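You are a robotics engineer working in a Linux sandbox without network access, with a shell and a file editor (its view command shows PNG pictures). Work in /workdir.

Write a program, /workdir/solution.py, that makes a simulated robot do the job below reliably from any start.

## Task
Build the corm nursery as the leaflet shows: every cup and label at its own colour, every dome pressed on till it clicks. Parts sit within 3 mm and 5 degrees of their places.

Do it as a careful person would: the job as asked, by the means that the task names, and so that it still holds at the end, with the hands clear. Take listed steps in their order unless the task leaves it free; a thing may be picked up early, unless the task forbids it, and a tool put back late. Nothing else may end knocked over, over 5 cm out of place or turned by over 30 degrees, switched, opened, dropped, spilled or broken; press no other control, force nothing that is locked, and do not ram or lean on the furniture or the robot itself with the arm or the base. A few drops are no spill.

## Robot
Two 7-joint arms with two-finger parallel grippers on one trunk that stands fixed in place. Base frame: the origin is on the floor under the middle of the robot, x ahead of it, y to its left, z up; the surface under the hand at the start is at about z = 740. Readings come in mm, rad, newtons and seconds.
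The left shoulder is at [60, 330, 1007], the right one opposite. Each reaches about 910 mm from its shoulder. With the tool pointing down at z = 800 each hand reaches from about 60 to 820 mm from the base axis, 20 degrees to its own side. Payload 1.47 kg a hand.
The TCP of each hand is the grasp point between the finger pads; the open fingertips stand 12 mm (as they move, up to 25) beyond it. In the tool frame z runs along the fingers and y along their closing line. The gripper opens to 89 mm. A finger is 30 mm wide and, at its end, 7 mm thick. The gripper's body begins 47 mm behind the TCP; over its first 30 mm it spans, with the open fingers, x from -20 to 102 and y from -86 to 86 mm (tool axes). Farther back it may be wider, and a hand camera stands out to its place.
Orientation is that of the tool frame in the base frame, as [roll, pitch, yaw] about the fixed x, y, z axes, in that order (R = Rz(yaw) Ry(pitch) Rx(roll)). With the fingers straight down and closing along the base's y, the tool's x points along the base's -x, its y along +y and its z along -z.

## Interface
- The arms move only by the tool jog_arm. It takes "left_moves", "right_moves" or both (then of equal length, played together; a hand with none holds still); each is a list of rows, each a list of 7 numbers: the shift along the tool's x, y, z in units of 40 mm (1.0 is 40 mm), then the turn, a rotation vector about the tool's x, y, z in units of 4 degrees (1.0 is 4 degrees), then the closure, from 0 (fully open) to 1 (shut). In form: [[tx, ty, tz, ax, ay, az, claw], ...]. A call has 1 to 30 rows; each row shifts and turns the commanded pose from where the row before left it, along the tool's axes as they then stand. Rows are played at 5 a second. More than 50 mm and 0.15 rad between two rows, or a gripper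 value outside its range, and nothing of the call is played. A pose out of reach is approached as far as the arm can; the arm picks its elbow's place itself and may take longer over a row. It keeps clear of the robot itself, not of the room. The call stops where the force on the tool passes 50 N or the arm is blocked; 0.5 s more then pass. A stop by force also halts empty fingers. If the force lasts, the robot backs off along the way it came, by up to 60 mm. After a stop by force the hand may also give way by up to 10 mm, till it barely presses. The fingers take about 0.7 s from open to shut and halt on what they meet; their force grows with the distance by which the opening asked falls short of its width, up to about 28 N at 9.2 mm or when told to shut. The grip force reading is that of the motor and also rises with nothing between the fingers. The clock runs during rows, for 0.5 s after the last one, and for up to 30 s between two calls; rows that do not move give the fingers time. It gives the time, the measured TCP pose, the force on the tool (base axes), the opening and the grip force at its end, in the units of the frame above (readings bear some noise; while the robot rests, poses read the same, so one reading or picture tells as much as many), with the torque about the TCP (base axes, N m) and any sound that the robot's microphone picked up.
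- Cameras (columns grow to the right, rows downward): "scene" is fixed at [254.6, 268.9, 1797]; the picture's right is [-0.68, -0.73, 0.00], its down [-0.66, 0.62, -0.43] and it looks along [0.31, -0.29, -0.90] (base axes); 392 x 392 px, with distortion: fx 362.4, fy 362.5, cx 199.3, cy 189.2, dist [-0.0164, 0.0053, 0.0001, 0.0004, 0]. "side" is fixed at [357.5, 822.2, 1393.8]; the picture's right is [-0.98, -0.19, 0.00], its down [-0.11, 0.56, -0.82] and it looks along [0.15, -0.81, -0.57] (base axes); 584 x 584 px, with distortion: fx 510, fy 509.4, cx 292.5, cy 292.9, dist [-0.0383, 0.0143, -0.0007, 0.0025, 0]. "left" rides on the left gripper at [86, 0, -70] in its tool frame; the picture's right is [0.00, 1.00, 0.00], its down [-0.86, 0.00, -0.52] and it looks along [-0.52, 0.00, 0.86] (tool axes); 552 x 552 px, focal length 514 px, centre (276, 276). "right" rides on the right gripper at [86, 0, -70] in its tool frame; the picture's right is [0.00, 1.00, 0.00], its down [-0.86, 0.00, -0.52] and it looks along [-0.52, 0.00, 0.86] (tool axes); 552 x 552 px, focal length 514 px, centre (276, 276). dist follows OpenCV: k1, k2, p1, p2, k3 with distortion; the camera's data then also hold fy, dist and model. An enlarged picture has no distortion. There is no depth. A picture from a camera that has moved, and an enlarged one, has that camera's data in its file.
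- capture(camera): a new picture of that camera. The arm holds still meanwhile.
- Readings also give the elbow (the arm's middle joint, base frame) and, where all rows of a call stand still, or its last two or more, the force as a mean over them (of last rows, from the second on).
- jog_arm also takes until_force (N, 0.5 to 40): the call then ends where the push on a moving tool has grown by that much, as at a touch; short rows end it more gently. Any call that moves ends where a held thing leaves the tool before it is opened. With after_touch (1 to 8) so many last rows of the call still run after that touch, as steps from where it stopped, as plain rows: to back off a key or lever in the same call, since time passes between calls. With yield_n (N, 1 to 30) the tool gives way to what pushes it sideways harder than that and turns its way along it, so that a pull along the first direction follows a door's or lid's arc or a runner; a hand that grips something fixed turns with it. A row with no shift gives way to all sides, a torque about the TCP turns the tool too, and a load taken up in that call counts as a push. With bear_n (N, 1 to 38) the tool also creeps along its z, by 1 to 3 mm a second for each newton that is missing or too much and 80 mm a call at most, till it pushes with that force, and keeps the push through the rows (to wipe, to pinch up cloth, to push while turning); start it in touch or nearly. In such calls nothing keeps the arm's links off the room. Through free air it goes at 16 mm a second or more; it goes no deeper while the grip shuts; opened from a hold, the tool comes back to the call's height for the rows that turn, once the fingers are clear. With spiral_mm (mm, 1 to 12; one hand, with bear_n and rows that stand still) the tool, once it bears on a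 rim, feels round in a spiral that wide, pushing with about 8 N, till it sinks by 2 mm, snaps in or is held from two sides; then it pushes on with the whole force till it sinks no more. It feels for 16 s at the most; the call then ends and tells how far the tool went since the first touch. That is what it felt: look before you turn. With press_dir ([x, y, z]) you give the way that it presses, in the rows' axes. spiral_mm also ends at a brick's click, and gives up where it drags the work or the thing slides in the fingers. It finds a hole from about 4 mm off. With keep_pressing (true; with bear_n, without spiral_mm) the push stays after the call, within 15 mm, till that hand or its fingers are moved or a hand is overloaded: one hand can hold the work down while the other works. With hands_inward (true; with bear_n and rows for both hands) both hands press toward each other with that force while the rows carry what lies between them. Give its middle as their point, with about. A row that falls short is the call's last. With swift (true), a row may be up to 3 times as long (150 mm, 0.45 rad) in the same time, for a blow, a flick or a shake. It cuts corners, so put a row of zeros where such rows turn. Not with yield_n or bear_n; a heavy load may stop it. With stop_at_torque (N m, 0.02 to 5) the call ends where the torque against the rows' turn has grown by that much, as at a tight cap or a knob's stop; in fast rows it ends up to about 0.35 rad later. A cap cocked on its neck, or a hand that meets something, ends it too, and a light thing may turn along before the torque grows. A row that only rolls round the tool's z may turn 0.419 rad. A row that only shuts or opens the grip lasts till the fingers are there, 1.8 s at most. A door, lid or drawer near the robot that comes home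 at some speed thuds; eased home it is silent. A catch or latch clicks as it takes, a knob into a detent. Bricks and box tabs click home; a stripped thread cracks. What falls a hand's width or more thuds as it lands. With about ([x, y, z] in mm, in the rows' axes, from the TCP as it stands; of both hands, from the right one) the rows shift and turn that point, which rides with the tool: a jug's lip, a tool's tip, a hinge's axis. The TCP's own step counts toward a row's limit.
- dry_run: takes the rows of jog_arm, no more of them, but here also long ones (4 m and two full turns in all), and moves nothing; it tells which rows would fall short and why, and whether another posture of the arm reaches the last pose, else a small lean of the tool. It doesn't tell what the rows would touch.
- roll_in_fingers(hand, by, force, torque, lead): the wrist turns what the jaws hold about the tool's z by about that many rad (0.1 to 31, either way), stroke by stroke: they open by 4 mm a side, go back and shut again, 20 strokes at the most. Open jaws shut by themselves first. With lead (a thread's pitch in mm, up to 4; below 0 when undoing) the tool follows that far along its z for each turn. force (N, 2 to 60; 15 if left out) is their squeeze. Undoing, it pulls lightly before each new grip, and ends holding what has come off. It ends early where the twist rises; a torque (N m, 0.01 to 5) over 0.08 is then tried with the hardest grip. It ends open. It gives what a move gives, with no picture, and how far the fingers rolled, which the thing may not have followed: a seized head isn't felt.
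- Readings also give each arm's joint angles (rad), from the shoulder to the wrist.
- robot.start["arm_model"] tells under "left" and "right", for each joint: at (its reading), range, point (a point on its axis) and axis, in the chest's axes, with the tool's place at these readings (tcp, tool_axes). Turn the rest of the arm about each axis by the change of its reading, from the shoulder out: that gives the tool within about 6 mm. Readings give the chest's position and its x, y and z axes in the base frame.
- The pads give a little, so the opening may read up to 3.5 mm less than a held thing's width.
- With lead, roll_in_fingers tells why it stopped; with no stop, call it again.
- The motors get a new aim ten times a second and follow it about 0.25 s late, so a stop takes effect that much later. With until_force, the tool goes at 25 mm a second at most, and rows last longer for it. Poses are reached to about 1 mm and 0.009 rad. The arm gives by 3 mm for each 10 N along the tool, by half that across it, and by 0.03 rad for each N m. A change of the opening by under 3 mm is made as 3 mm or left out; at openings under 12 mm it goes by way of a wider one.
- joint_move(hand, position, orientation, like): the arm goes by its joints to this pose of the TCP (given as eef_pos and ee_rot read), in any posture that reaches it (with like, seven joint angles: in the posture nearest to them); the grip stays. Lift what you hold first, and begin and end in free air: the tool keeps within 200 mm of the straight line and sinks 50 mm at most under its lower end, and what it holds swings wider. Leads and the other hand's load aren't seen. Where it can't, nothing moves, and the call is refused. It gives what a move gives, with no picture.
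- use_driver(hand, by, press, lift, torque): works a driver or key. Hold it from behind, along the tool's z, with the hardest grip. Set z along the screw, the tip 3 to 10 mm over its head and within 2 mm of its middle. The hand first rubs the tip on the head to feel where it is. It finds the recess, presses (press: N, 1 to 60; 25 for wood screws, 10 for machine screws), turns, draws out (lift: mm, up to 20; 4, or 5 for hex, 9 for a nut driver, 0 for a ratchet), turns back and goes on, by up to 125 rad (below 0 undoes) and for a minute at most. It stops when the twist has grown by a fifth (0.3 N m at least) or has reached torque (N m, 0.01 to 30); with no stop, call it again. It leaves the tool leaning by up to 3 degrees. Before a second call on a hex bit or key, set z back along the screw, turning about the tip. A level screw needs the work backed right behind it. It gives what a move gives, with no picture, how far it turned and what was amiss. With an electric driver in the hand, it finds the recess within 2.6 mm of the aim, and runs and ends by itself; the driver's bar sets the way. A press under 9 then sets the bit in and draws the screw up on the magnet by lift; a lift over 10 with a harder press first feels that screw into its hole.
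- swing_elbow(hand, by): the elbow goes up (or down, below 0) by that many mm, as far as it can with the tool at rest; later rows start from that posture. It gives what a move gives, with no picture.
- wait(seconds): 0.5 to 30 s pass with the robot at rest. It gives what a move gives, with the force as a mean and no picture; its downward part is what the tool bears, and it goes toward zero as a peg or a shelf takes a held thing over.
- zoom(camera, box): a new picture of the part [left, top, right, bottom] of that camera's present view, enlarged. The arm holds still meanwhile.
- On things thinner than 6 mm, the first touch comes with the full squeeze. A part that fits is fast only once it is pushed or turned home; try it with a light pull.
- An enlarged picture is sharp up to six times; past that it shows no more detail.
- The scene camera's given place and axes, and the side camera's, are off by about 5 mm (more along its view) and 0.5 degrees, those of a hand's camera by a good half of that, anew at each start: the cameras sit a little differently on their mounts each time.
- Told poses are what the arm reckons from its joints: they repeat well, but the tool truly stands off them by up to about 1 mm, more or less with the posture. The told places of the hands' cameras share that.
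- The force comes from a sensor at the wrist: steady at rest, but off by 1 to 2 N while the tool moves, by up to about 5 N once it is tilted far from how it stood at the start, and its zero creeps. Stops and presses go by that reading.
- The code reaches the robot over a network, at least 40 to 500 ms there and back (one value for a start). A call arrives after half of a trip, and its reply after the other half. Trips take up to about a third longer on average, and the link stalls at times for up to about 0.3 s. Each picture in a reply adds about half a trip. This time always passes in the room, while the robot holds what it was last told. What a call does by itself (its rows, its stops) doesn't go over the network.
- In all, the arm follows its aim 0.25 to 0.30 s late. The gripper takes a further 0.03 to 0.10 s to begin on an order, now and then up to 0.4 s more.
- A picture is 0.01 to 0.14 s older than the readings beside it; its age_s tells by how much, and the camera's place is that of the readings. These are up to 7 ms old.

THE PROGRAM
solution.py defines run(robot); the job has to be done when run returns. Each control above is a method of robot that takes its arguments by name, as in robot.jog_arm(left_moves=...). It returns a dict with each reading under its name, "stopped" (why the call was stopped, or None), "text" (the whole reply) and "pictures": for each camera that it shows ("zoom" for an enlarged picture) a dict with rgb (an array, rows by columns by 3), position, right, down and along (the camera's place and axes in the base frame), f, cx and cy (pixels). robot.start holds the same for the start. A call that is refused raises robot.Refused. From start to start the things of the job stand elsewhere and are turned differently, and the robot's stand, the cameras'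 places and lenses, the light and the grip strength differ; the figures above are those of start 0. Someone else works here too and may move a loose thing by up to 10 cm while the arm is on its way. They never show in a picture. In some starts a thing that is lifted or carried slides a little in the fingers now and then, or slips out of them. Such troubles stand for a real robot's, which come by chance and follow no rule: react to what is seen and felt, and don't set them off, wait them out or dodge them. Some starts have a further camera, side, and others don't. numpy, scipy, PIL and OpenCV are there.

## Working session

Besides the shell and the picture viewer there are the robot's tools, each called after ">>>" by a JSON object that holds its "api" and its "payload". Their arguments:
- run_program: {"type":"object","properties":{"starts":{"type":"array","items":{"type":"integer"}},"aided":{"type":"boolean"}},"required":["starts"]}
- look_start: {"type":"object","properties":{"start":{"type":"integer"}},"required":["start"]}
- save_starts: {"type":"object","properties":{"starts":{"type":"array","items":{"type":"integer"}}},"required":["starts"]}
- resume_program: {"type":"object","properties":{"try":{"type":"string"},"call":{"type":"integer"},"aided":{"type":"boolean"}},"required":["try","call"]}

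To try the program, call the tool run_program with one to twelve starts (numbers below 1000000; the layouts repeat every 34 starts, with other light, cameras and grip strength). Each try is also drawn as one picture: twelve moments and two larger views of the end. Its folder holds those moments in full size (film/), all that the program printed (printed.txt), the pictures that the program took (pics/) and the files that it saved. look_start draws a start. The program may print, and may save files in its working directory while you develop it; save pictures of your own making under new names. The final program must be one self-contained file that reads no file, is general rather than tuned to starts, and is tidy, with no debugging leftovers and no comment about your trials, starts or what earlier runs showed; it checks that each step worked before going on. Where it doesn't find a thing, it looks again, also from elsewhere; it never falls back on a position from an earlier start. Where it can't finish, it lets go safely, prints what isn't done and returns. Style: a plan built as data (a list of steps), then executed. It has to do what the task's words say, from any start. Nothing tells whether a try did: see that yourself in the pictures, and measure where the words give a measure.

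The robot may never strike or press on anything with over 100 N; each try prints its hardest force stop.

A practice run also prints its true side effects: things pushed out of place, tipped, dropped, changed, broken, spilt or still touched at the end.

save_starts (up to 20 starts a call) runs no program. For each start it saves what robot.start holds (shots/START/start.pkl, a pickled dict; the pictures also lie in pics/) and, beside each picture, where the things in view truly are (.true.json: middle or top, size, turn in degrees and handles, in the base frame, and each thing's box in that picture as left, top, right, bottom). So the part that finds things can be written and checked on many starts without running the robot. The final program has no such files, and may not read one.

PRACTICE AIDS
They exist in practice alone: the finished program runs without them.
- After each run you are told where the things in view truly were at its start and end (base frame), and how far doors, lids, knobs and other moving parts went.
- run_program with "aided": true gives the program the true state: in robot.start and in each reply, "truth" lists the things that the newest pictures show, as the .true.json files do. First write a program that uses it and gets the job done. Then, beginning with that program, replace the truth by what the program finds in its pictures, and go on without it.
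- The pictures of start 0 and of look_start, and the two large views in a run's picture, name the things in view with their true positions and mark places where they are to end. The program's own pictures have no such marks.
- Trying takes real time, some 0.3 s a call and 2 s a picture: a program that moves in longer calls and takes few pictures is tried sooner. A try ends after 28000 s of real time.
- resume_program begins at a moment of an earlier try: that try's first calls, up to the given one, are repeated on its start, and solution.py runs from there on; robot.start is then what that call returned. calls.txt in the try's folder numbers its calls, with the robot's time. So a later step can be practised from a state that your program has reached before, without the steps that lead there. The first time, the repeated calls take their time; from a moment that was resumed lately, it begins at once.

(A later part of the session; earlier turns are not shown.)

>>> {"api": "run_program", "payload": {"starts": [99,100,101,102,103,104,105,106]}}

```text
start 99: the program ran to its end; ended at 1118 s after 559 calls; force stops 0; side effects: none; picture: runs/048_start99/film.png
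truly, at the start (base frame, mm): nursery base middle [461.0, 113.0, 750.0], turned 95.0 degrees; deck leg middle [738.0, -69.0, 760.0], turned -120.0 degrees; deck leg middle [520.0, -174.0, 760.0], turned 89.0 degrees; deck leg middle [785.0, -210.0, 760.0], turned 154.0 degrees; deck leg middle [557.0, -207.0, 760.0], turned 0.0 degrees; cup deck middle [722.0, 100.0, 754.0], turned -90.0 degrees; white corm cup middle [599.0, 186.0, 776.0], turned 102.0 degrees; white corm cup middle [625.0, 385.0, 776.0], turned 149.0 degrees; white corm cup middle [697.0, 304.0, 776.0], turned 174.0 degrees; white name label middle [430.0, 468.0, 787.0], turned -67.0 degrees; purple corm cup middle [387.0, 317.0, 776.0], turned 156.0 degrees; purple corm cup middle [623.0, 305.0, 776.0], turned -101.0 degrees; purple corm cup middle [749.0, 382.0, 776.0], turned 72.0 degrees; purple name label middle [485.0, 491.0, 787.0], turned -67.0 degrees; clear dome middle [497.0, -112.0, 767.0], turned 98.0 degrees; clear dome middle [621.0, -95.0, 767.0], turned 57.0 degrees
truly, at the end (base frame, mm): nursery base middle [461.0, 114.0, 750.0], turned 95.0 degrees; deck leg middle [419.0, -11.0, 766.0], turned -106.0 degrees; deck leg middle [397.0, 230.0, 766.0], turned 155.0 degrees; deck leg middle [526.0, -1.0, 766.0], turned 148.0 degrees; deck leg middle [504.0, 240.0, 766.0], turned 35.0 degrees; cup deck middle [462.0, 115.0, 791.0], turned -85.0 degrees; white corm cup middle [434.0, 21.0, 789.0], turned 151.0 degrees; white corm cup middle [429.0, 92.0, 789.0], turned 163.0 degrees; white corm cup middle [422.0, 161.0, 789.0], turned 114.0 degrees; white name label middle [425.0, 216.0, 820.0], turned -85.0 degrees; purple corm cup middle [507.0, 29.0, 789.0], turned 128.0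 degrees; purple corm cup middle [501.0, 98.0, 789.0], turned -139.0 degrees; purple corm cup middle [494.0, 169.0, 789.0], turned 123.0 degrees; purple name label middle [481.0, 221.0, 820.0], turned -85.0 degrees; clear dome middle [501.0, 98.0, 822.0], turned 103.0 degrees; clear dome middle [494.0, 169.0, 822.0], turned 62.0 degrees
The nursery is built.

start 100: the program ran to its end; ended at 1295 s after 614 calls; force stops 0; side effects: none; picture: runs/048_start100/film.png
truly, at the start (base frame, mm): nursery base middle [563.0, -111.0, 750.0], turned -89.0 degrees; deck leg middle [422.0, -402.0, 760.0], turned -33.0 degrees; deck leg middle [399.0, -312.0, 760.0], turned -112.0 degrees; deck leg middle [714.0, -333.0, 760.0], turned -105.0 degrees; deck leg middle [361.0, -179.0, 760.0], turned -12.0 degrees; cup deck middle [722.0, -100.0, 754.0], turned -90.0 degrees; white corm cup middle [394.0, -20.0, 776.0], turned -90.0 degrees; white corm cup middle [626.0, 247.0, 776.0], turned -89.0 degrees; white corm cup middle [695.0, 107.0, 776.0], turned -146.0 degrees; white name label middle [462.0, 249.0, 787.0], turned -88.0 degrees; purple corm cup middle [497.0, 79.0, 776.0], turned -90.0 degrees; purple corm cup middle [574.0, 101.0, 776.0], turned -93.0 degrees; purple corm cup middle [726.0, 206.0, 776.0], turned -36.0 degrees; purple name label middle [522.0, 251.0, 787.0], turned -88.0 degrees; clear dome middle [386.0, -243.0, 767.0], turned -169.0 degrees; clear dome middle [568.0, -309.0, 767.0], turned 90.0 degrees
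truly, at the end (base frame, mm): nursery base middle [563.0, -111.0, 750.0], turned -89.0 degrees; deck leg middle [508.0, 9.0, 766.0], turned -82.0 degrees; deck leg middle [511.0, -233.0, 766.0], turned -71.0 degrees; deck leg middle [619.0, -232.0, 766.0], turned -85.0 degrees; deck leg middle [616.0, 10.0, 766.0], turned 20.0 degrees; cup deck middle [564.0, -112.0, 791.0], turned -89.0 degrees; white corm cup middle [529.0, -133.0, 789.0], turned -49.0 degrees; white corm cup middle [528.0, -63.0, 789.0], turned -148.0 degrees; white corm cup middle [529.0, -203.0, 789.0], turned 103.0 degrees; white name label middle [535.0, -9.0, 820.0], turned -89.0 degrees; purple corm cup middle [602.0, -202.0, 789.0], turned -121.0 degrees; purple corm cup middle [601.0, -132.0, 789.0], turned -142.0 degrees; purple corm cup middle [599.0, -62.0, 789.0], turned 12.0 degrees; purple name label middle [591.0, -9.0, 820.0], turned -89.0 degrees; clear dome middle [602.0, -202.0, 822.0], turned -169.0 degrees; clear dome middle [601.0, -132.0, 822.0], turned 92.0 degrees
white cup 2 in its ring: the cup isn't where it was
The nursery is built.

start 101: the program ran to its end; ended at 1451 s after 721 calls; force stops 0; side effects: none; picture: runs/048_start101/film.png
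truly, at the start (base frame, mm): nursery base middle [551.0, -46.0, 750.0], turned -90.0 degrees; deck leg middle [364.0, -237.0, 760.0], turned 155.0 degrees; deck leg middle [469.0, -243.0, 760.0], turned 66.0 degrees; deck leg middle [355.0, -132.0, 760.0], turned 88.0 degrees; deck leg middle [579.0, -297.0, 760.0], turned -121.0 degrees; cup deck middle [720.0, -45.0, 754.0], turned -92.0 degrees; white corm cup middle [387.0, 142.0, 776.0], turned -97.0 degrees; white corm cup middle [561.0, 224.0, 776.0], turned 143.0 degrees; white corm cup middle [756.0, 151.0, 776.0], turned 8.0 degrees; white name label middle [521.0, 363.0, 787.0], turned -92.0 degrees; purple corm cup middle [339.0, 249.0, 776.0], turned -67.0 degrees; purple corm cup middle [645.0, 158.0, 776.0], turned -1.0 degrees; purple corm cup middle [751.0, 278.0, 776.0], turned 151.0 degrees; purple name label middle [581.0, 361.0, 787.0], turned -92.0 degrees; clear dome middle [522.0, -246.0, 767.0], turned 91.0 degrees; clear dome middle [599.0, -239.0, 767.0], turned 80.0 degrees
truly, at the end (base frame, mm): nursery base middle [551.0, -49.0, 750.0], turned -89.0 degrees; deck leg middle [606.0, -169.0, 766.0], turned 168.0 degrees; deck leg middle [495.0, 71.0, 766.0], turned 107.0 degrees; deck leg middle [499.0, -170.0, 766.0], turned 90.0 degrees; deck leg middle [603.0, 73.0, 766.0], turned 140.0 degrees; cup deck middle [551.0, -48.0, 791.0], turned -89.0 degrees; white corm cup middle [514.0, -69.0, 789.0], turned -55.0 degrees; white corm cup middle [514.0, 1.0, 789.0], turned 84.0 degrees; white corm cup middle [517.0, -138.0, 789.0], turned 34.0 degrees; white name label middle [521.0, 54.0, 820.0], turned 91.0 degrees; purple corm cup middle [589.0, -137.0, 789.0], turned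 -122.0 degrees; purple corm cup middle [587.0, -67.0, 789.0], turned -35.0 degrees; purple corm cup middle [586.0, 3.0, 789.0], turned -156.0 degrees; purple name label middle [577.0, 56.0, 820.0], turned 91.0 degrees; clear dome middle [587.0, -67.0, 822.0], turned 98.0 degrees; clear dome middle [586.0, 3.0, 822.0], turned -158.0 degrees
leg 2 on its peg: the leg doesn't show in its seat
dome on white cup 1: the right arm was stopped: stopped in row 12 (right hand): the held thing left the tool; the commanded pose is now the measured one
dome on purple cup 1: the right arm was stopped: stopped in row 5 (right hand): the held thing left the tool; the commanded pose is now the measured one
The nursery is built.

start 102: the program ran to its end; ended at 1853 s after 935 calls; force stops 0; side effects: none; picture: runs/048_start102/film.png
truly, at the start (base frame, mm): nursery base middle [390.0, -61.0, 750.0], turned -3.0 degrees; deck leg middle [612.0, -316.0, 760.0], turned 52.0 degrees; deck leg middle [356.0, -342.0, 760.0], turned -97.0 degrees; deck leg middle [817.0, -291.0, 760.0], turned -166.0 degrees; deck leg middle [822.0, -239.0, 760.0], turned 107.0 degrees; cup deck middle [726.0, 13.0, 754.0], turned -92.0 degrees; white corm cup middle [454.0, 83.0, 776.0], turned 91.0 degrees; white corm cup middle [577.0, 253.0, 776.0], turned 0.0 degrees; white corm cup middle [738.0, 206.0, 776.0], turned 178.0 degrees; white name label middle [567.0, 367.0, 787.0], turned -72.0 degrees; purple corm cup middle [319.0, 146.0, 776.0], turned -56.0 degrees; purple corm cup middle [550.0, 117.0, 776.0], turned 125.0 degrees; purple corm cup middle [766.0, 279.0, 776.0], turned 82.0 degrees; purple name label middle [624.0, 386.0, 787.0], turned -72.0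 degrees; clear dome middle [523.0, -224.0, 767.0], turned -16.0 degrees; clear dome middle [603.0, -197.0, 767.0], turned 91.0 degrees
truly, at the end (base frame, mm): nursery base middle [391.0, -60.0, 750.0], turned -2.0 degrees; deck leg middle [510.0, -119.0, 766.0], turned 50.0 degrees; deck leg middle [273.0, -1.0, 766.0], turned -9.0 degrees; deck leg middle [515.0, -11.0, 766.0], turned 162.0 degrees; deck leg middle [268.0, -109.0, 766.0], turned 24.0 degrees; cup deck middle [392.0, -60.0, 791.0], turned -2.0 degrees; white corm cup middle [481.0, -99.0, 789.0], turned 78.0 degrees; white corm cup middle [410.0, -97.0, 789.0], turned 59.0 degrees; white corm cup middle [341.0, -94.0, 789.0], turned 176.0 degrees; white name label middle [288.0, -84.0, 820.0], turned -2.0 degrees; purple corm cup middle [414.0, -25.0, 789.0], turned -36.0 degrees; purple corm cup middle [344.0, -22.0, 789.0], turned 83.0 degrees; purple corm cup middle [483.0, -28.0, 789.0], turned 122.0 degrees; purple name label middle [290.0, -28.0, 820.0], turned -2.0 degrees; clear dome middle [414.0, -25.0, 822.0], turned -8.0 degrees; clear dome middle [344.0, -22.0, 822.0], turned 103.0 degrees
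deck on the legs: the left arm was stopped: stopped in row 4 (left hand): the held thing left the tool; the commanded pose is now the measured one
white cup 2 in its ring: the left arm was stopped: stopped in row 6 (left hand): the held thing left the tool; the commanded pose is now the measured one
purple cup 2 in its ring: the cup isn't where it was
dome on white cup 1: the right arm was stopped: stopped in row 12 (right hand): the held thing left the tool; the commanded pose is now the measured one
white label in its socket: the left arm was stopped: stopped in row 15 (left hand): the held thing left the tool; the commanded pose is now the measured one
The nursery is built.

start 103: the program ran to its end; ended at 1169 s after 557 calls; force stops 0; side effects: none; picture: runs/048_start103/film.png
truly, at the start (base frame, mm): nursery base middle [514.0, 64.0, 750.0], turned 164.0 degrees; deck leg middle [523.0, -145.0, 760.0], turned 41.0 degrees; deck leg middle [478.0, -301.0, 760.0], turned -108.0 degrees; deck leg middle [790.0, -305.0, 760.0], turned 93.0 degrees; deck leg middle [673.0, -98.0, 760.0], turned 78.0 degrees; cup deck middle [772.0, 50.0, 754.0], turned -90.0 degrees; white corm cup middle [465.0, 261.0, 776.0], turned 101.0 degrees; white corm cup middle [725.0, 341.0, 776.0], turned -103.0 degrees; white corm cup middle [740.0, 250.0, 776.0], turned 179.0 degrees; white name label middle [602.0, 412.0, 787.0], turned -92.0 degrees; purple corm cup middle [558.0, 264.0, 776.0], turned -148.0 degrees; purple corm cup middle [662.0, 252.0, 776.0], turned -132.0 degrees; purple corm cup middle [841.0, 357.0, 776.0], turned 90.0 degrees; purple name label middle [662.0, 410.0, 787.0], turned -92.0 degrees; clear dome middle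 [582.0, -109.0, 767.0], turned 86.0 degrees; clear dome middle [617.0, -189.0, 767.0], turned 75.0 degrees
truly, at the end (base frame, mm): nursery base middle [515.0, 64.0, 750.0], turned 164.0 degrees; deck leg middle [383.0, 45.0, 766.0], turned 64.0 degrees; deck leg middle [616.0, -22.0, 766.0], turned -95.0 degrees; deck leg middle [646.0, 82.0, 766.0], turned 107.0 degrees; deck leg middle [414.0, 149.0, 766.0], turned 121.0 degrees; cup deck middle [515.0, 64.0, 791.0], turned 164.0 degrees; white corm cup middle [440.0, 123.0, 789.0], turned 65.0 degrees; white corm cup middle [574.0, 85.0, 789.0], turned -99.0 degrees; white corm cup middle [507.0, 104.0, 789.0], turned 153.0 degrees; white name label middle [622.0, 62.0, 820.0], turned 165.0 degrees; purple corm cup middle [487.0, 35.0, 789.0], turned -124.0 degrees; purple corm cup middle [554.0, 15.0, 789.0], turned 172.0 degrees; purple corm cup middle [419.0, 54.0, 789.0], turned 125.0 degrees; purple name label middle [607.0, 8.0, 820.0], turned 164.0 degrees; clear dome middle [554.0, 15.0, 822.0], turned 90.0 degrees; clear dome middle [440.0, 123.0, 822.0], turned 89.0 degrees
The nursery is built.

start 104: the program ran to its end; ended at 1311 s after 642 calls; force stops 0; side effects: none; picture: runs/048_start104/film.png
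truly, at the start (base frame, mm): nursery base middle [426.0, -103.0, 750.0], turned 174.0 degrees; deck leg middle [763.0, -300.0, 760.0], turned -17.0 degrees; deck leg middle [718.0, -445.0, 760.0], turned -150.0 degrees; deck leg middle [668.0, -373.0, 760.0], turned 78.0 degrees; deck leg middle [408.0, -321.0, 760.0], turned -161.0 degrees; cup deck middle [713.0, -55.0, 754.0], turned -92.0 degrees; white corm cup middle [540.0, 58.0, 776.0], turned -70.0 degrees; white corm cup middle [439.0, 142.0, 776.0], turned 93.0 degrees; white corm cup middle [720.0, 166.0, 776.0], turned -20.0 degrees; white name label middle [498.0, 333.0, 787.0], turned -66.0 degrees; purple corm cup middle [492.0, 245.0, 776.0], turned -84.0 degrees; purple corm cup middle [634.0, 132.0, 776.0], turned -150.0 degrees; purple corm cup middle [806.0, 193.0, 776.0], turned 153.0 degrees; purple name label middle [553.0, 357.0, 787.0], turned -66.0 degrees; clear dome middle [488.0, -242.0, 767.0], turned 68.0 degrees; clear dome middle [603.0, -255.0, 767.0], turned 86.0 degrees
truly, at the end (base frame, mm): nursery base middle [427.0, -103.0, 750.0], turned 174.0 degrees; deck leg middle [553.0, -61.0, 766.0], turned 7.0 degrees; deck leg middle [312.0, -37.0, 766.0], turned -156.0 degrees; deck leg middle [301.0, -145.0, 766.0], turned -17.0 degrees; deck leg middle [542.0, -168.0, 766.0], turned -136.0 degrees; cup deck middle [428.0, -103.0, 791.0], turned -6.0 degrees; white corm cup middle [444.0, -140.0, 789.0], turned -95.0 degrees; white corm cup middle [515.0, -148.0, 789.0], turned 69.0 degrees; white corm cup middle [375.0, -134.0, 789.0], turned -11.0 degrees; white name label middle [322.0, -120.0, 820.0], turned -6.0 degrees; purple corm cup middle [452.0, -69.0,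 789.0], turned -60.0 degrees; purple corm cup middle [381.0, -62.0, 789.0], turned 165.0 degrees; purple corm cup middle [522.0, -76.0, 789.0], turned -171.0 degrees; purple name label middle [328.0, -65.0, 820.0], turned -6.0 degrees; clear dome middle [381.0, -62.0, 822.0], turned 75.0 degrees; clear dome middle [444.0, -140.0, 822.0], turned 90.0 degrees
purple label in its socket: the left arm was stopped: stopped in row 10 (left hand): the held thing left the tool; the commanded pose is now the measured one
The nursery is built.

start 105: the program ran to its end; ended at 1129 s after 527 calls; force stops 0; side effects: none; picture: runs/048_start105/film.png
truly, at the start (base frame, mm): nursery base middle [425.0, -10.0, 750.0], turned 86.0 degrees; deck leg middle [706.0, -259.0, 760.0], turned 112.0 degrees; deck leg middle [465.0, -231.0, 760.0], turned 34.0 degrees; deck leg middle [390.0, -214.0, 760.0], turned -8.0 degrees; deck leg middle [713.0, -344.0, 760.0], turned -142.0 degrees; cup deck middle [712.0, -12.0, 754.0], turned -90.0 degrees; white corm cup middle [509.0, 194.0, 776.0], turned 111.0 degrees; white corm cup middle [628.0, 262.0, 776.0], turned -88.0 degrees; white corm cup middle [751.0, 191.0, 776.0], turned -82.0 degrees; white name label middle [592.0, 419.0, 787.0], turned -102.0 degrees; purple corm cup middle [407.0, 278.0, 776.0], turned -165.0 degrees; purple corm cup middle [669.0, 174.0, 776.0], turned 10.0 degrees; purple corm cup middle [744.0, 273.0, 776.0], turned -169.0 degrees; purple name label middle [651.0, 407.0, 787.0], turned -102.0 degrees; clear dome middle [541.0, -207.0, 767.0], turned 18.0 degrees; clear dome middle [625.0, -208.0, 767.0], turned -1.0 degrees
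truly, at the end (base frame, mm): nursery base middle [426.0, -8.0, 750.0], turned 87.0 degrees; deck leg middle [379.0, 116.0, 766.0], turned 69.0 degrees; deck leg middle [474.0, -131.0, 766.0], turned 50.0 degrees; deck leg middle [366.0, -126.0, 766.0], turned -2.0 degrees; deck leg middle [487.0, 111.0, 766.0], turned 174.0 degrees; cup deck middle [427.0, -7.0, 791.0], turned -93.0 degrees; white corm cup middle [391.0, -25.0, 789.0], turned 159.0 degrees; white corm cup middle [394.0, 45.0, 789.0], turned -151.0 degrees; white corm cup middle [387.0, -96.0, 789.0], turned 125.0 degrees; white name label middle [405.0, 97.0, 820.0], turned 87.0 degrees; purple corm cup middle [459.0, -98.0, 789.0], turned 152.0 degrees; purple corm cup middle [462.0, -29.0, 789.0], turned -33.0 degrees; purple corm cup middle [466.0, 41.0, 789.0], turned -121.0 degrees; purple name label middle [461.0, 95.0, 820.0], turned 87.0 degrees; clear dome middle [462.0, -29.0, 822.0], turned 25.0 degrees; clear dome middle [466.0, 41.0, 822.0], turned 6.0 degrees
The nursery is built.

start 106: the program ran to its end; ended at 1483 s after 678 calls; force stops 0; side effects: none; picture: runs/048_start106/film.png
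truly, at the start (base frame, mm): nursery base middle [520.0, -10.0, 750.0], turned -89.0 degrees; deck leg middle [334.0, -82.0, 760.0], turned -113.0 degrees; deck leg middle [687.0, -282.0, 760.0], turned -137.0 degrees; deck leg middle [608.0, -293.0, 760.0], turned 70.0 degrees; deck leg middle [348.0, -308.0, 760.0], turned 51.0 degrees; cup deck middle [699.0, -21.0, 754.0], turned -84.0 degrees; white corm cup middle [478.0, 186.0, 776.0], turned 85.0 degrees; white corm cup middle [596.0, 327.0, 776.0], turned 94.0 degrees; white corm cup middle [749.0, 211.0, 776.0], turned -39.0 degrees; white name label middle [606.0, 391.0, 787.0], turned -79.0 degrees; purple corm cup middle [500.0, 295.0, 776.0], turned 116.0 degrees; purple corm cup middle [640.0, 199.0, 776.0], turned -102.0 degrees; purple corm cup middle [705.0, 304.0, 776.0], turned -65.0 degrees; purple name label middle [665.0, 402.0, 787.0], turned -79.0 degrees; clear dome middle [500.0, -210.0, 767.0], turned 73.0 degrees; clear dome middle [619.0, -231.0, 767.0], turned 138.0 degrees
truly, at the end (base frame, mm): nursery base middle [520.0, -10.0, 750.0], turned -89.0 degrees; deck leg middle [465.0, 111.0, 766.0], turned -92.0 degrees; deck leg middle [575.0, -130.0, 766.0], turned -127.0 degrees; deck leg middle [573.0, 112.0, 766.0], turned 11.0 degrees; deck leg middle [467.0, -131.0, 766.0], turned 110.0 degrees; cup deck middle [521.0, -9.0, 791.0], turned -89.0 degrees; white corm cup middle [486.0, -99.0, 789.0], turned 135.0 degrees; white corm cup middle [485.0, -30.0, 789.0], turned 116.0 degrees; white corm cup middle [485.0, 41.0, 789.0], turned -96.0 degrees; white name label middle [492.0, 94.0, 820.0], turned -90.0 degrees; purple corm cup middle [558.0, -99.0, 789.0],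 turned 62.0 degrees; purple corm cup middle [556.0, -28.0, 789.0], turned -141.0 degrees; purple corm cup middle [557.0, 42.0, 789.0], turned -14.0 degrees; purple name label middle [548.0, 94.0, 820.0], turned -89.0 degrees; clear dome middle [486.0, -99.0, 822.0], turned 74.0 degrees; clear dome middle [485.0, -30.0, 822.0], turned 139.0 degrees
purple cup 3 in its ring: the left arm was stopped: stopped in row 10 (left hand): the held thing left the tool; the commanded pose is now the measured one
dome on purple cup 3: the right arm was stopped: stopped in row 10 (right hand): the held thing left the tool; the commanded pose is now the measured one
The nursery is built.
```

```bash
cd /workdir && ls && wc -l src/*.py && cat dev/build.sh && ls runs | tail -12
```

```text
dev
pics
runs
shots
solution.py
src
src_before_adopt
src_before_capped
src_before_twophase
start0
tmp
    93 src/a_head.py
   237 src/b_arm.py
   203 src/c_shapes.py
   181 src/d_vision.py
   354 src/e_find.py
   162 src/f_room.py
   796 src/g_job.py
  2026 total
#!/bin/sh
cd /workdir; cat src/[a-z]_*.py "$@" > solution.py; python3 -c "import ast;ast.parse(open('solution.py').read())"
047_start95
047_start96
047_start97
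047_start98
048_start100
048_start101
048_start102
048_start103
048_start104
048_start105
048_start106
048_start99
```

```bash
cd /workdir && for d in runs/048*; do echo $d snaps $(grep -c "heard: snap" $d/dbg.txt) pops $(grep -c -i "heard: pop" $d/dbg.txt) thud $(grep -c -i "thud" $d/dbg.txt); done; ls runs/048_start99
```

```text
runs/048_start100 snaps 6 pops 0 thud 0
runs/048_start101 snaps 6 pops 0 thud 1
runs/048_start102 snaps 6 pops 0 thud 1
runs/048_start103 snaps 6 pops 0 thud 0
runs/048_start104 snaps 6 pops 0 thud 0
runs/048_start105 snaps 6 pops 0 thud 0
runs/048_start106 snaps 6 pops 0 thud 2
runs/048_start99 snaps 6 pops 0 thud 0
calls.txt
dbg.txt
film
film.png
log.pkl
pics
printed.txt
solution.py
states.pkl
```

```bash
cd /workdir && cat src/a_head.py src/b_arm.py
```

```text
"""Builds the corm nursery: legs, deck, white cups, purple cups, domes, labels.

Lengths are in mm and angles in degrees. Places are in the robot's base frame.
"""
from collections import Counter
from dataclasses import dataclass, field, replace
from itertools import islice, product

import cv2
import numpy as np
from scipy.optimize import least_squares
from scipy.spatial.transform import Rotation

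TABLE = 740.0
UP = np.array([0.0, 0.0, 1.0])


class Trouble(Exception):
    """A step didn't work; the text tells why."""


def vec(*values):
    return np.array(values, float)


def unit(v):
    return v / np.linalg.norm(v, axis=-1, keepdims=True)


def cross(a, b):
    return vec(a[1] * b[2] - a[2] * b[1], a[2] * b[0] - a[0] * b[2], a[0] * b[1] - a[1] * b[0])


def turn(axis, degrees):
    return Rotation.from_rotvec(np.radians(degrees) * np.asarray(axis, float)).as_matrix()


def heading(v):
    return np.degrees(np.arctan2(v[1], v[0]))


def wrap(degrees, period=360.0):
    return (degrees + period / 2) % period - period / 2


def shares(least):
    """Even steps up to 1, at least so many."""
    count = max(int(np.ceil(least)), 1)
    return np.arange(1, count + 1) / count


def tool_axes(yaw, tilt):
    """Fingers down, the camera toward yaw, the tips swung toward the camera's side by tilt."""
    return turn(UP, yaw) @ turn((0, 1, 0), -tilt) @ np.diag([1.0, -1.0, -1.0])



@dataclass(eq=False)
class Pose:
    place: np.ndarray
    axes: np.ndarray = field(default_factory=lambda: np.eye(3))

    @property
    def yaw(self):
        return heading(self.axes[:, 0])

    @property
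    def lean(self):
        return np.degrees(np.arccos(np.clip(self.axes[2, 2], -1, 1)))

    def point(self, local):
        return self.place + np.asarray(local, float) @ self.axes.T

    def local(self, points):
        return (points - self.place) @ self.axes

    def moved(self, shift):
        return replace(self, place=self.place + shift)

    def drawn_back(self, distance):
        """A tool's pose, moved level and away from its camera's side."""
        return self.moved(turn(UP, self.yaw) @ vec(-distance, 0, 0))

    def carry(self, other):
        """Other, given in this pose's frame, in the outer frame."""
        return replace(other, place=self.point(other.place), axes=self.axes @ other.axes)

    def relate(self, other):
        """Other, given in the outer frame, in this pose's frame."""
        return replace(other, place=self.local(other.place), axes=self.axes.T @ other.axes)

    def inverse(self):
        return Pose(-self.place @ self.axes, self.axes.T)


# ---------------------------------------------------------------- the arms

FULL_OPENING = 89.0
CAMERA = Pose(vec(86, 0, -70), unit(np.array([[0, 1, 0], [-0.86, 0, -0.52], [-0.52, 0, 0.86]])).T)
ROW_SHIFT, LONGEST_SHIFT, ROW_TURN, MAX_ROWS, REST_ROWS = 32.0, 46.0, 7.5, 28, 2
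GIVE, SIDE_GIVE = 0.62, 0.5  # mm that the aim runs ahead of the tool for each newton of push, down and sideways
SPRAWL = 0.23  # mm that the tool creeps away from the shoulder for each newton of downward push


def tip_depth(opening):
    """How far the fingertips stand beyond the TCP."""
    swing = 35.5 - (FULL_OPENING - opening) / 2
    return np.sqrt(55.0 ** 2 - swing ** 2) - 30.0


def aimed_at(point, distance, yaw, tilt):
    """The tool's pose from which its camera has the point in the middle of the picture."""
    axes = tool_axes(yaw, tilt)
    return Pose(point - axes @ CAMERA.point((0, 0, distance)), axes)


class Arm:
    """One arm.

    aim is its commanded pose, tool the measured one and held its load in the tool's frame.
    mate is the other arm; post is the room that the hand takes while it steadies the deck.
    heard counts the sounds that the robot has picked up.
    shortfalls are poses that the arm didn't reach, snags those at which a step went wrong.
    """

    def __init__(self, robot, side, heard):
        self.robot, self.side, self.sign, self.heard = robot, side, 1 if side == "left" else -1, heard
        model = robot.start["arm_model"][side]
        joints = np.array(model["point"], float)
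        hand = np.array(model["tcp"], float) - joints[5]
        along = np.array(model["tool_axes"][2], float)
        self.shoulder = joints[0] + np.array(robot.start["chest position"], float)
        self.upper, self.fore = np.linalg.norm(joints[3] - joints[1]), np.linalg.norm(joints[5] - joints[3])
        self.crook = np.arccos(abs(unit(joints[5] - joints[3]) @ unit(vec(*model["axis"][4]))))
        self.wrist_back = abs(hand @ along)
        self.wrist_aside = np.linalg.norm(hand - (hand @ along) * along)
        self.rest = Pose(vec(520, self.sign * 620, 1110), tool_axes(self.sign * 20, 0))
        self.read(robot.start)
        self.aim, self.claw, self.mount_error, self.idle_force = self.tool, 0.0, np.zeros(6), self.force
        self.stuck, self.shortfalls, self.snags = False, [], []
        self.held, self.hold, self.origin = None, None, None
        self.mate, self.post = None, None

    def read(self, reply):
        self.reply = reply
        self.tool = Pose(np.array(reply[self.side + "_eef_pos"], float),
                         Rotation.from_euler("xyz", reply[self.side + "_ee_rot"]).as_matrix())
        self.opening, self.force = reply[self.side + "_opening"], vec(*reply[self.side + "_force"])
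        self.listen(reply)

    def listen(self, reply):
        for row in reply.get("text", "").splitlines():
            if row.startswith("heard"):
                self.heard.update(row.replace(",", " ").split()[1:])

    @property
    def load(self):
        """The held thing, where it is now."""
        return self.tool.carry(self.held)

    @property
    def held_tilt(self):
        """The tool's tilt at which its load is upright."""
        along = self.held.axes[:, 2]
        return wrap(np.degrees(np.arctan2(along[0], -along[2])) - 45) + 45

    @property
    def push(self):
        """The force on the tool, beyond what it read in free air."""
        return self.force - self.idle_force

    @property
    def wound_up(self):
        """Whether the shoulder's or the wrist's joints have turned against each other, or the wrist may flip."""
        joints = self.reply[self.side + "_joint angles"]
        turned = max(abs(joints[n]) for n in (0, 2, 4))
        return self.stuck or (turned > 2.6 if self.held else turned > 2.1 or joints[5] < 0.1)

    def grips(self, width):
        return abs(self.opening - width) < min(3.5, width / 2)

    def bearing(self, place):
        return heading(place - self.shoulder)

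    def twist(self, pose):
        """The camera's side, counted from the way the arm points; the wrist can't pass 180."""
        return wrap(pose.yaw - self.bearing(pose.place))

    def posture(self, pose):
        """With the elbow up: the wrist's place from the shoulder, and its roll, bend and twist in rad."""
        along = pose.axes[:, 2]
        flange = pose.place - self.wrist_back * along - self.shoulder
        forearm = outward = unit(flange * (1, 1, 0))
        for _ in range(3):
            level = vec(-outward[1], outward[0], 0)
            hinge = unit(cross(forearm, along) + 1e-6 * level)
            hinge *= np.sign(hinge @ level)
            aside = cross(along, hinge)
            wrist = flange - self.wrist_aside * aside
            span, outward = np.linalg.norm(wrist), unit(wrist * (1, 1, 0))
            corner = np.arccos(np.clip((span ** 2 + self.fore ** 2 - self.upper ** 2) / (2 * span * self.fore), -1, 1))
            slope = np.arcsin(wrist[2] / span) - corner - self.crook
            forearm = np.cos(slope) * outward + np.sin(slope) * UP
        roll, twist = np.arccos(np.clip([hinge @ level, aside @ pose.axes[:, 0]], -1, 1))
        return wrist, roll, np.arctan2(forearm @ aside, forearm @ along), twist

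    def strain(self, pose, spare=12.0):
        """How awkward the pose is for the arm; infinite where it is out of reach or the wrist may flip."""
        wrist, roll, bend, twist = self.posture(pose)
        span = np.linalg.norm(wrist)
        if not (215 if bend > 0.2 else 290) < span < self.upper + self.fore - spare or np.hypot(*wrist[:2]) < 120:
            return np.inf
        if np.linalg.norm(self.shoulder + wrist - self.mate.shoulder) < 275:
            return np.inf
        if roll > (1.4 if bend > 0.2 else 0.4) or twist > 2.7 or abs(self.twist(pose)) > 155:
            return np.inf
        return (twist / 2.0) ** 4 + (roll / 1.15) ** 4 + (0.3 / max(bend, 0.17)) ** 2 + (240 / span) ** 8

    def reaches(self, pose, spare=12.0):
        return self.strain(pose, spare) < np.inf

    def within_reach(self, pose):
        """The pose, drawn toward the shoulder as far as need be."""
        inward = unit((self.shoulder - pose.place) * (1, 1, 0))
        for _ in range(60):
            if np.linalg.norm(self.posture(pose)[0]) <= self.upper + self.fore - 8.0:
                break
            pose = pose.moved(4.0 * inward)
        return pose

    def path(self, start, goal, step=ROW_SHIFT):
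        """Poses a row apart up to goal; the wrist turns the way in which it is free."""
        spin = self.twist(goal) - self.twist(start) + wrap(self.bearing(goal.place) - self.bearing(start.place))
        swing = Rotation.from_matrix(start.axes.T @ turn(UP, -spin) @ goal.axes).as_rotvec()
        angle = abs(spin) + np.degrees(np.linalg.norm(swing))
        poses = [self.within_reach(Pose(
            start.place + share * (goal.place - start.place),
            turn(UP, share * spin) @ start.axes @ Rotation.from_rotvec(share * swing).as_matrix()))
            for share in shares(max(np.linalg.norm(goal.place - start.place) / step, angle / ROW_TURN))]
        return [pose.moved((1 - share) * (before.place - pose.place)) for before, pose in zip([start, *poses], poses)
                for share in shares(np.linalg.norm(pose.place - before.place) / LONGEST_SHIFT)]

    def jog(self, poses, **options):
        """Plays the poses as rows of one call; tells whether the call was stopped."""
        rows = []
        for before, pose in zip([self.aim, *poses], poses):
            step = before.relate(pose)
            swing = np.degrees(Rotation.from_matrix(step.axes).as_rotvec())
            rows.append([*(step.place / 40.0).tolist(), *(swing / 4.0).tolist(), self.claw])
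        self.read(self.robot.jog_arm(**{self.side + "_moves": rows}, **options))
        stopped = bool(self.reply["stopped"])
        self.aim = replace(poses[-1], place=self.tool.place) if stopped else poses[-1]
        return stopped

    def play(self, poses):
        """Plays the poses, in as many calls as it takes, and comes to rest at the last."""
        poses = poses + poses[-1:] * REST_ROWS
        for part in np.array_split(np.arange(len(poses)), np.ceil(len(poses) / MAX_ROWS)):
            if self.jog([poses[i] for i in part]):
                self.aim = self.tool
                raise Trouble(f"the {self.side} arm was stopped: {self.reply['stopped']}")

    def move(self, *goals):
        """Goes through free air by way of the goals, with a halt at each so that no corner is cut."""
        poses = [self.aim]
        for goal in goals:
            if np.linalg.norm(goal.place - poses[-1].place) > 0.01 or goal is goals[-1]:
                poses += poses[-1:] * REST_ROWS * (len(poses) > 1) + self.path(poses[-1], goal)
        self.play(poses[1:])
        if np.linalg.norm(self.tool.place - self.aim.place) > 2.0:
            self.aim = replace(self.aim, place=self.tool.place)
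            self.play(self.path(self.aim, poses[-1]))
        shift = self.tool.place - self.aim.place
        swing = Rotation.from_matrix(self.aim.axes.T @ self.tool.axes).as_rotvec()
        if np.linalg.norm(shift) > 6.0 or np.degrees(np.linalg.norm(swing)) > 3.0:
            self.aim, self.stuck = self.tool, True
            self.shortfalls.append(poses[-1])
            raise Trouble(f"the {self.side} arm fell short")
        self.aim = Pose(self.aim.place + 0.4 * shift, self.aim.axes @ Rotation.from_rotvec(0.4 * swing).as_matrix())
        self.idle_force = self.force

    def take_posture(self, pose):
        """Goes by the joints to a pose in free air, with the elbow up; tells whether the robot found a way."""
        bearing, twist = self.sign * np.radians([self.bearing(pose.place), self.twist(pose)])
        try:
            self.read(self.robot.joint_move(
                hand=self.side, position=pose.place.tolist(), like=[-float(bearing), 0.3, 0, 1.5, 0, 1.2, float(twist)],
                orientation=Rotation.from_matrix(pose.axes).as_euler("xyz").tolist()))
        except self.robot.Refused:
            return False
        self.aim, self.stuck = self.tool, False
        if self.reply["stopped"]:
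            raise Trouble(f"the {self.side} arm was stopped: {self.reply['stopped']}")
        return True

    def lower(self, distance, step, force):
        """Goes straight down, step by step; tells whether it met something on the way."""
        poses = self.path(self.aim, self.aim.moved(-UP * distance), step)
        return any(self.jog(poses[i:i + MAX_ROWS], until_force=force) for i in range(0, len(poses), MAX_ROWS))

    def press(self, force, rows, shift=np.zeros(3), **options):
        """Bears down with the force for so many rows, over which the hand goes sideways by the shift."""
        poses = [self.aim.moved(shift * (n + 1) / rows) for n in range(rows)]
        if not self.jog(poses, bear_n=force, press_dir=(-UP @ self.aim.axes).tolist(), **options):
            height = self.tool.place[2] - GIVE * max(self.force[2], 0)
            self.aim = replace(self.aim, place=vec(*self.aim.place[:2], height))

    def lean(self, push, step=1.0):
        """Slowly brings the downward push near this one, and lets no sideways push build up."""
        outward = unit((self.tool.place - self.shoulder) * (1, 1, 0))
        shift = (self.push[2] - push) * (GIVE * UP + SPRAWL * outward) + SIDE_GIVE * self.push * (1, 1, 0)
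        self.play(self.path(self.aim, self.aim.moved(shift), step))

    def ease_off(self):
        """Takes the push off bit by bit, so that the fingertips drag nothing along, and lifts them away."""
        for _ in range(10):
            if self.push[2] > 0.4:
                self.lean(0.55 * self.push[2] - 0.9, 0.12 + 0.03 * self.push[2])
        self.lean(self.push[2] - 1.5, 0.2)
        self.play(self.path(self.aim, self.aim.moved(UP * 3), 0.5))

    def set_opening(self, opening):
        self.claw = float(np.clip(1 - opening / FULL_OPENING, 0, 1))
        self.jog([self.aim] * 3)

    def look(self):
        reply = self.robot.capture(camera=self.side)
        self.listen(reply)
        hand = Fingers(self.tool.place, self.tool.axes, opening=self.opening)
        return View(reply["pictures"][self.side], hand, self.mount_error)
```

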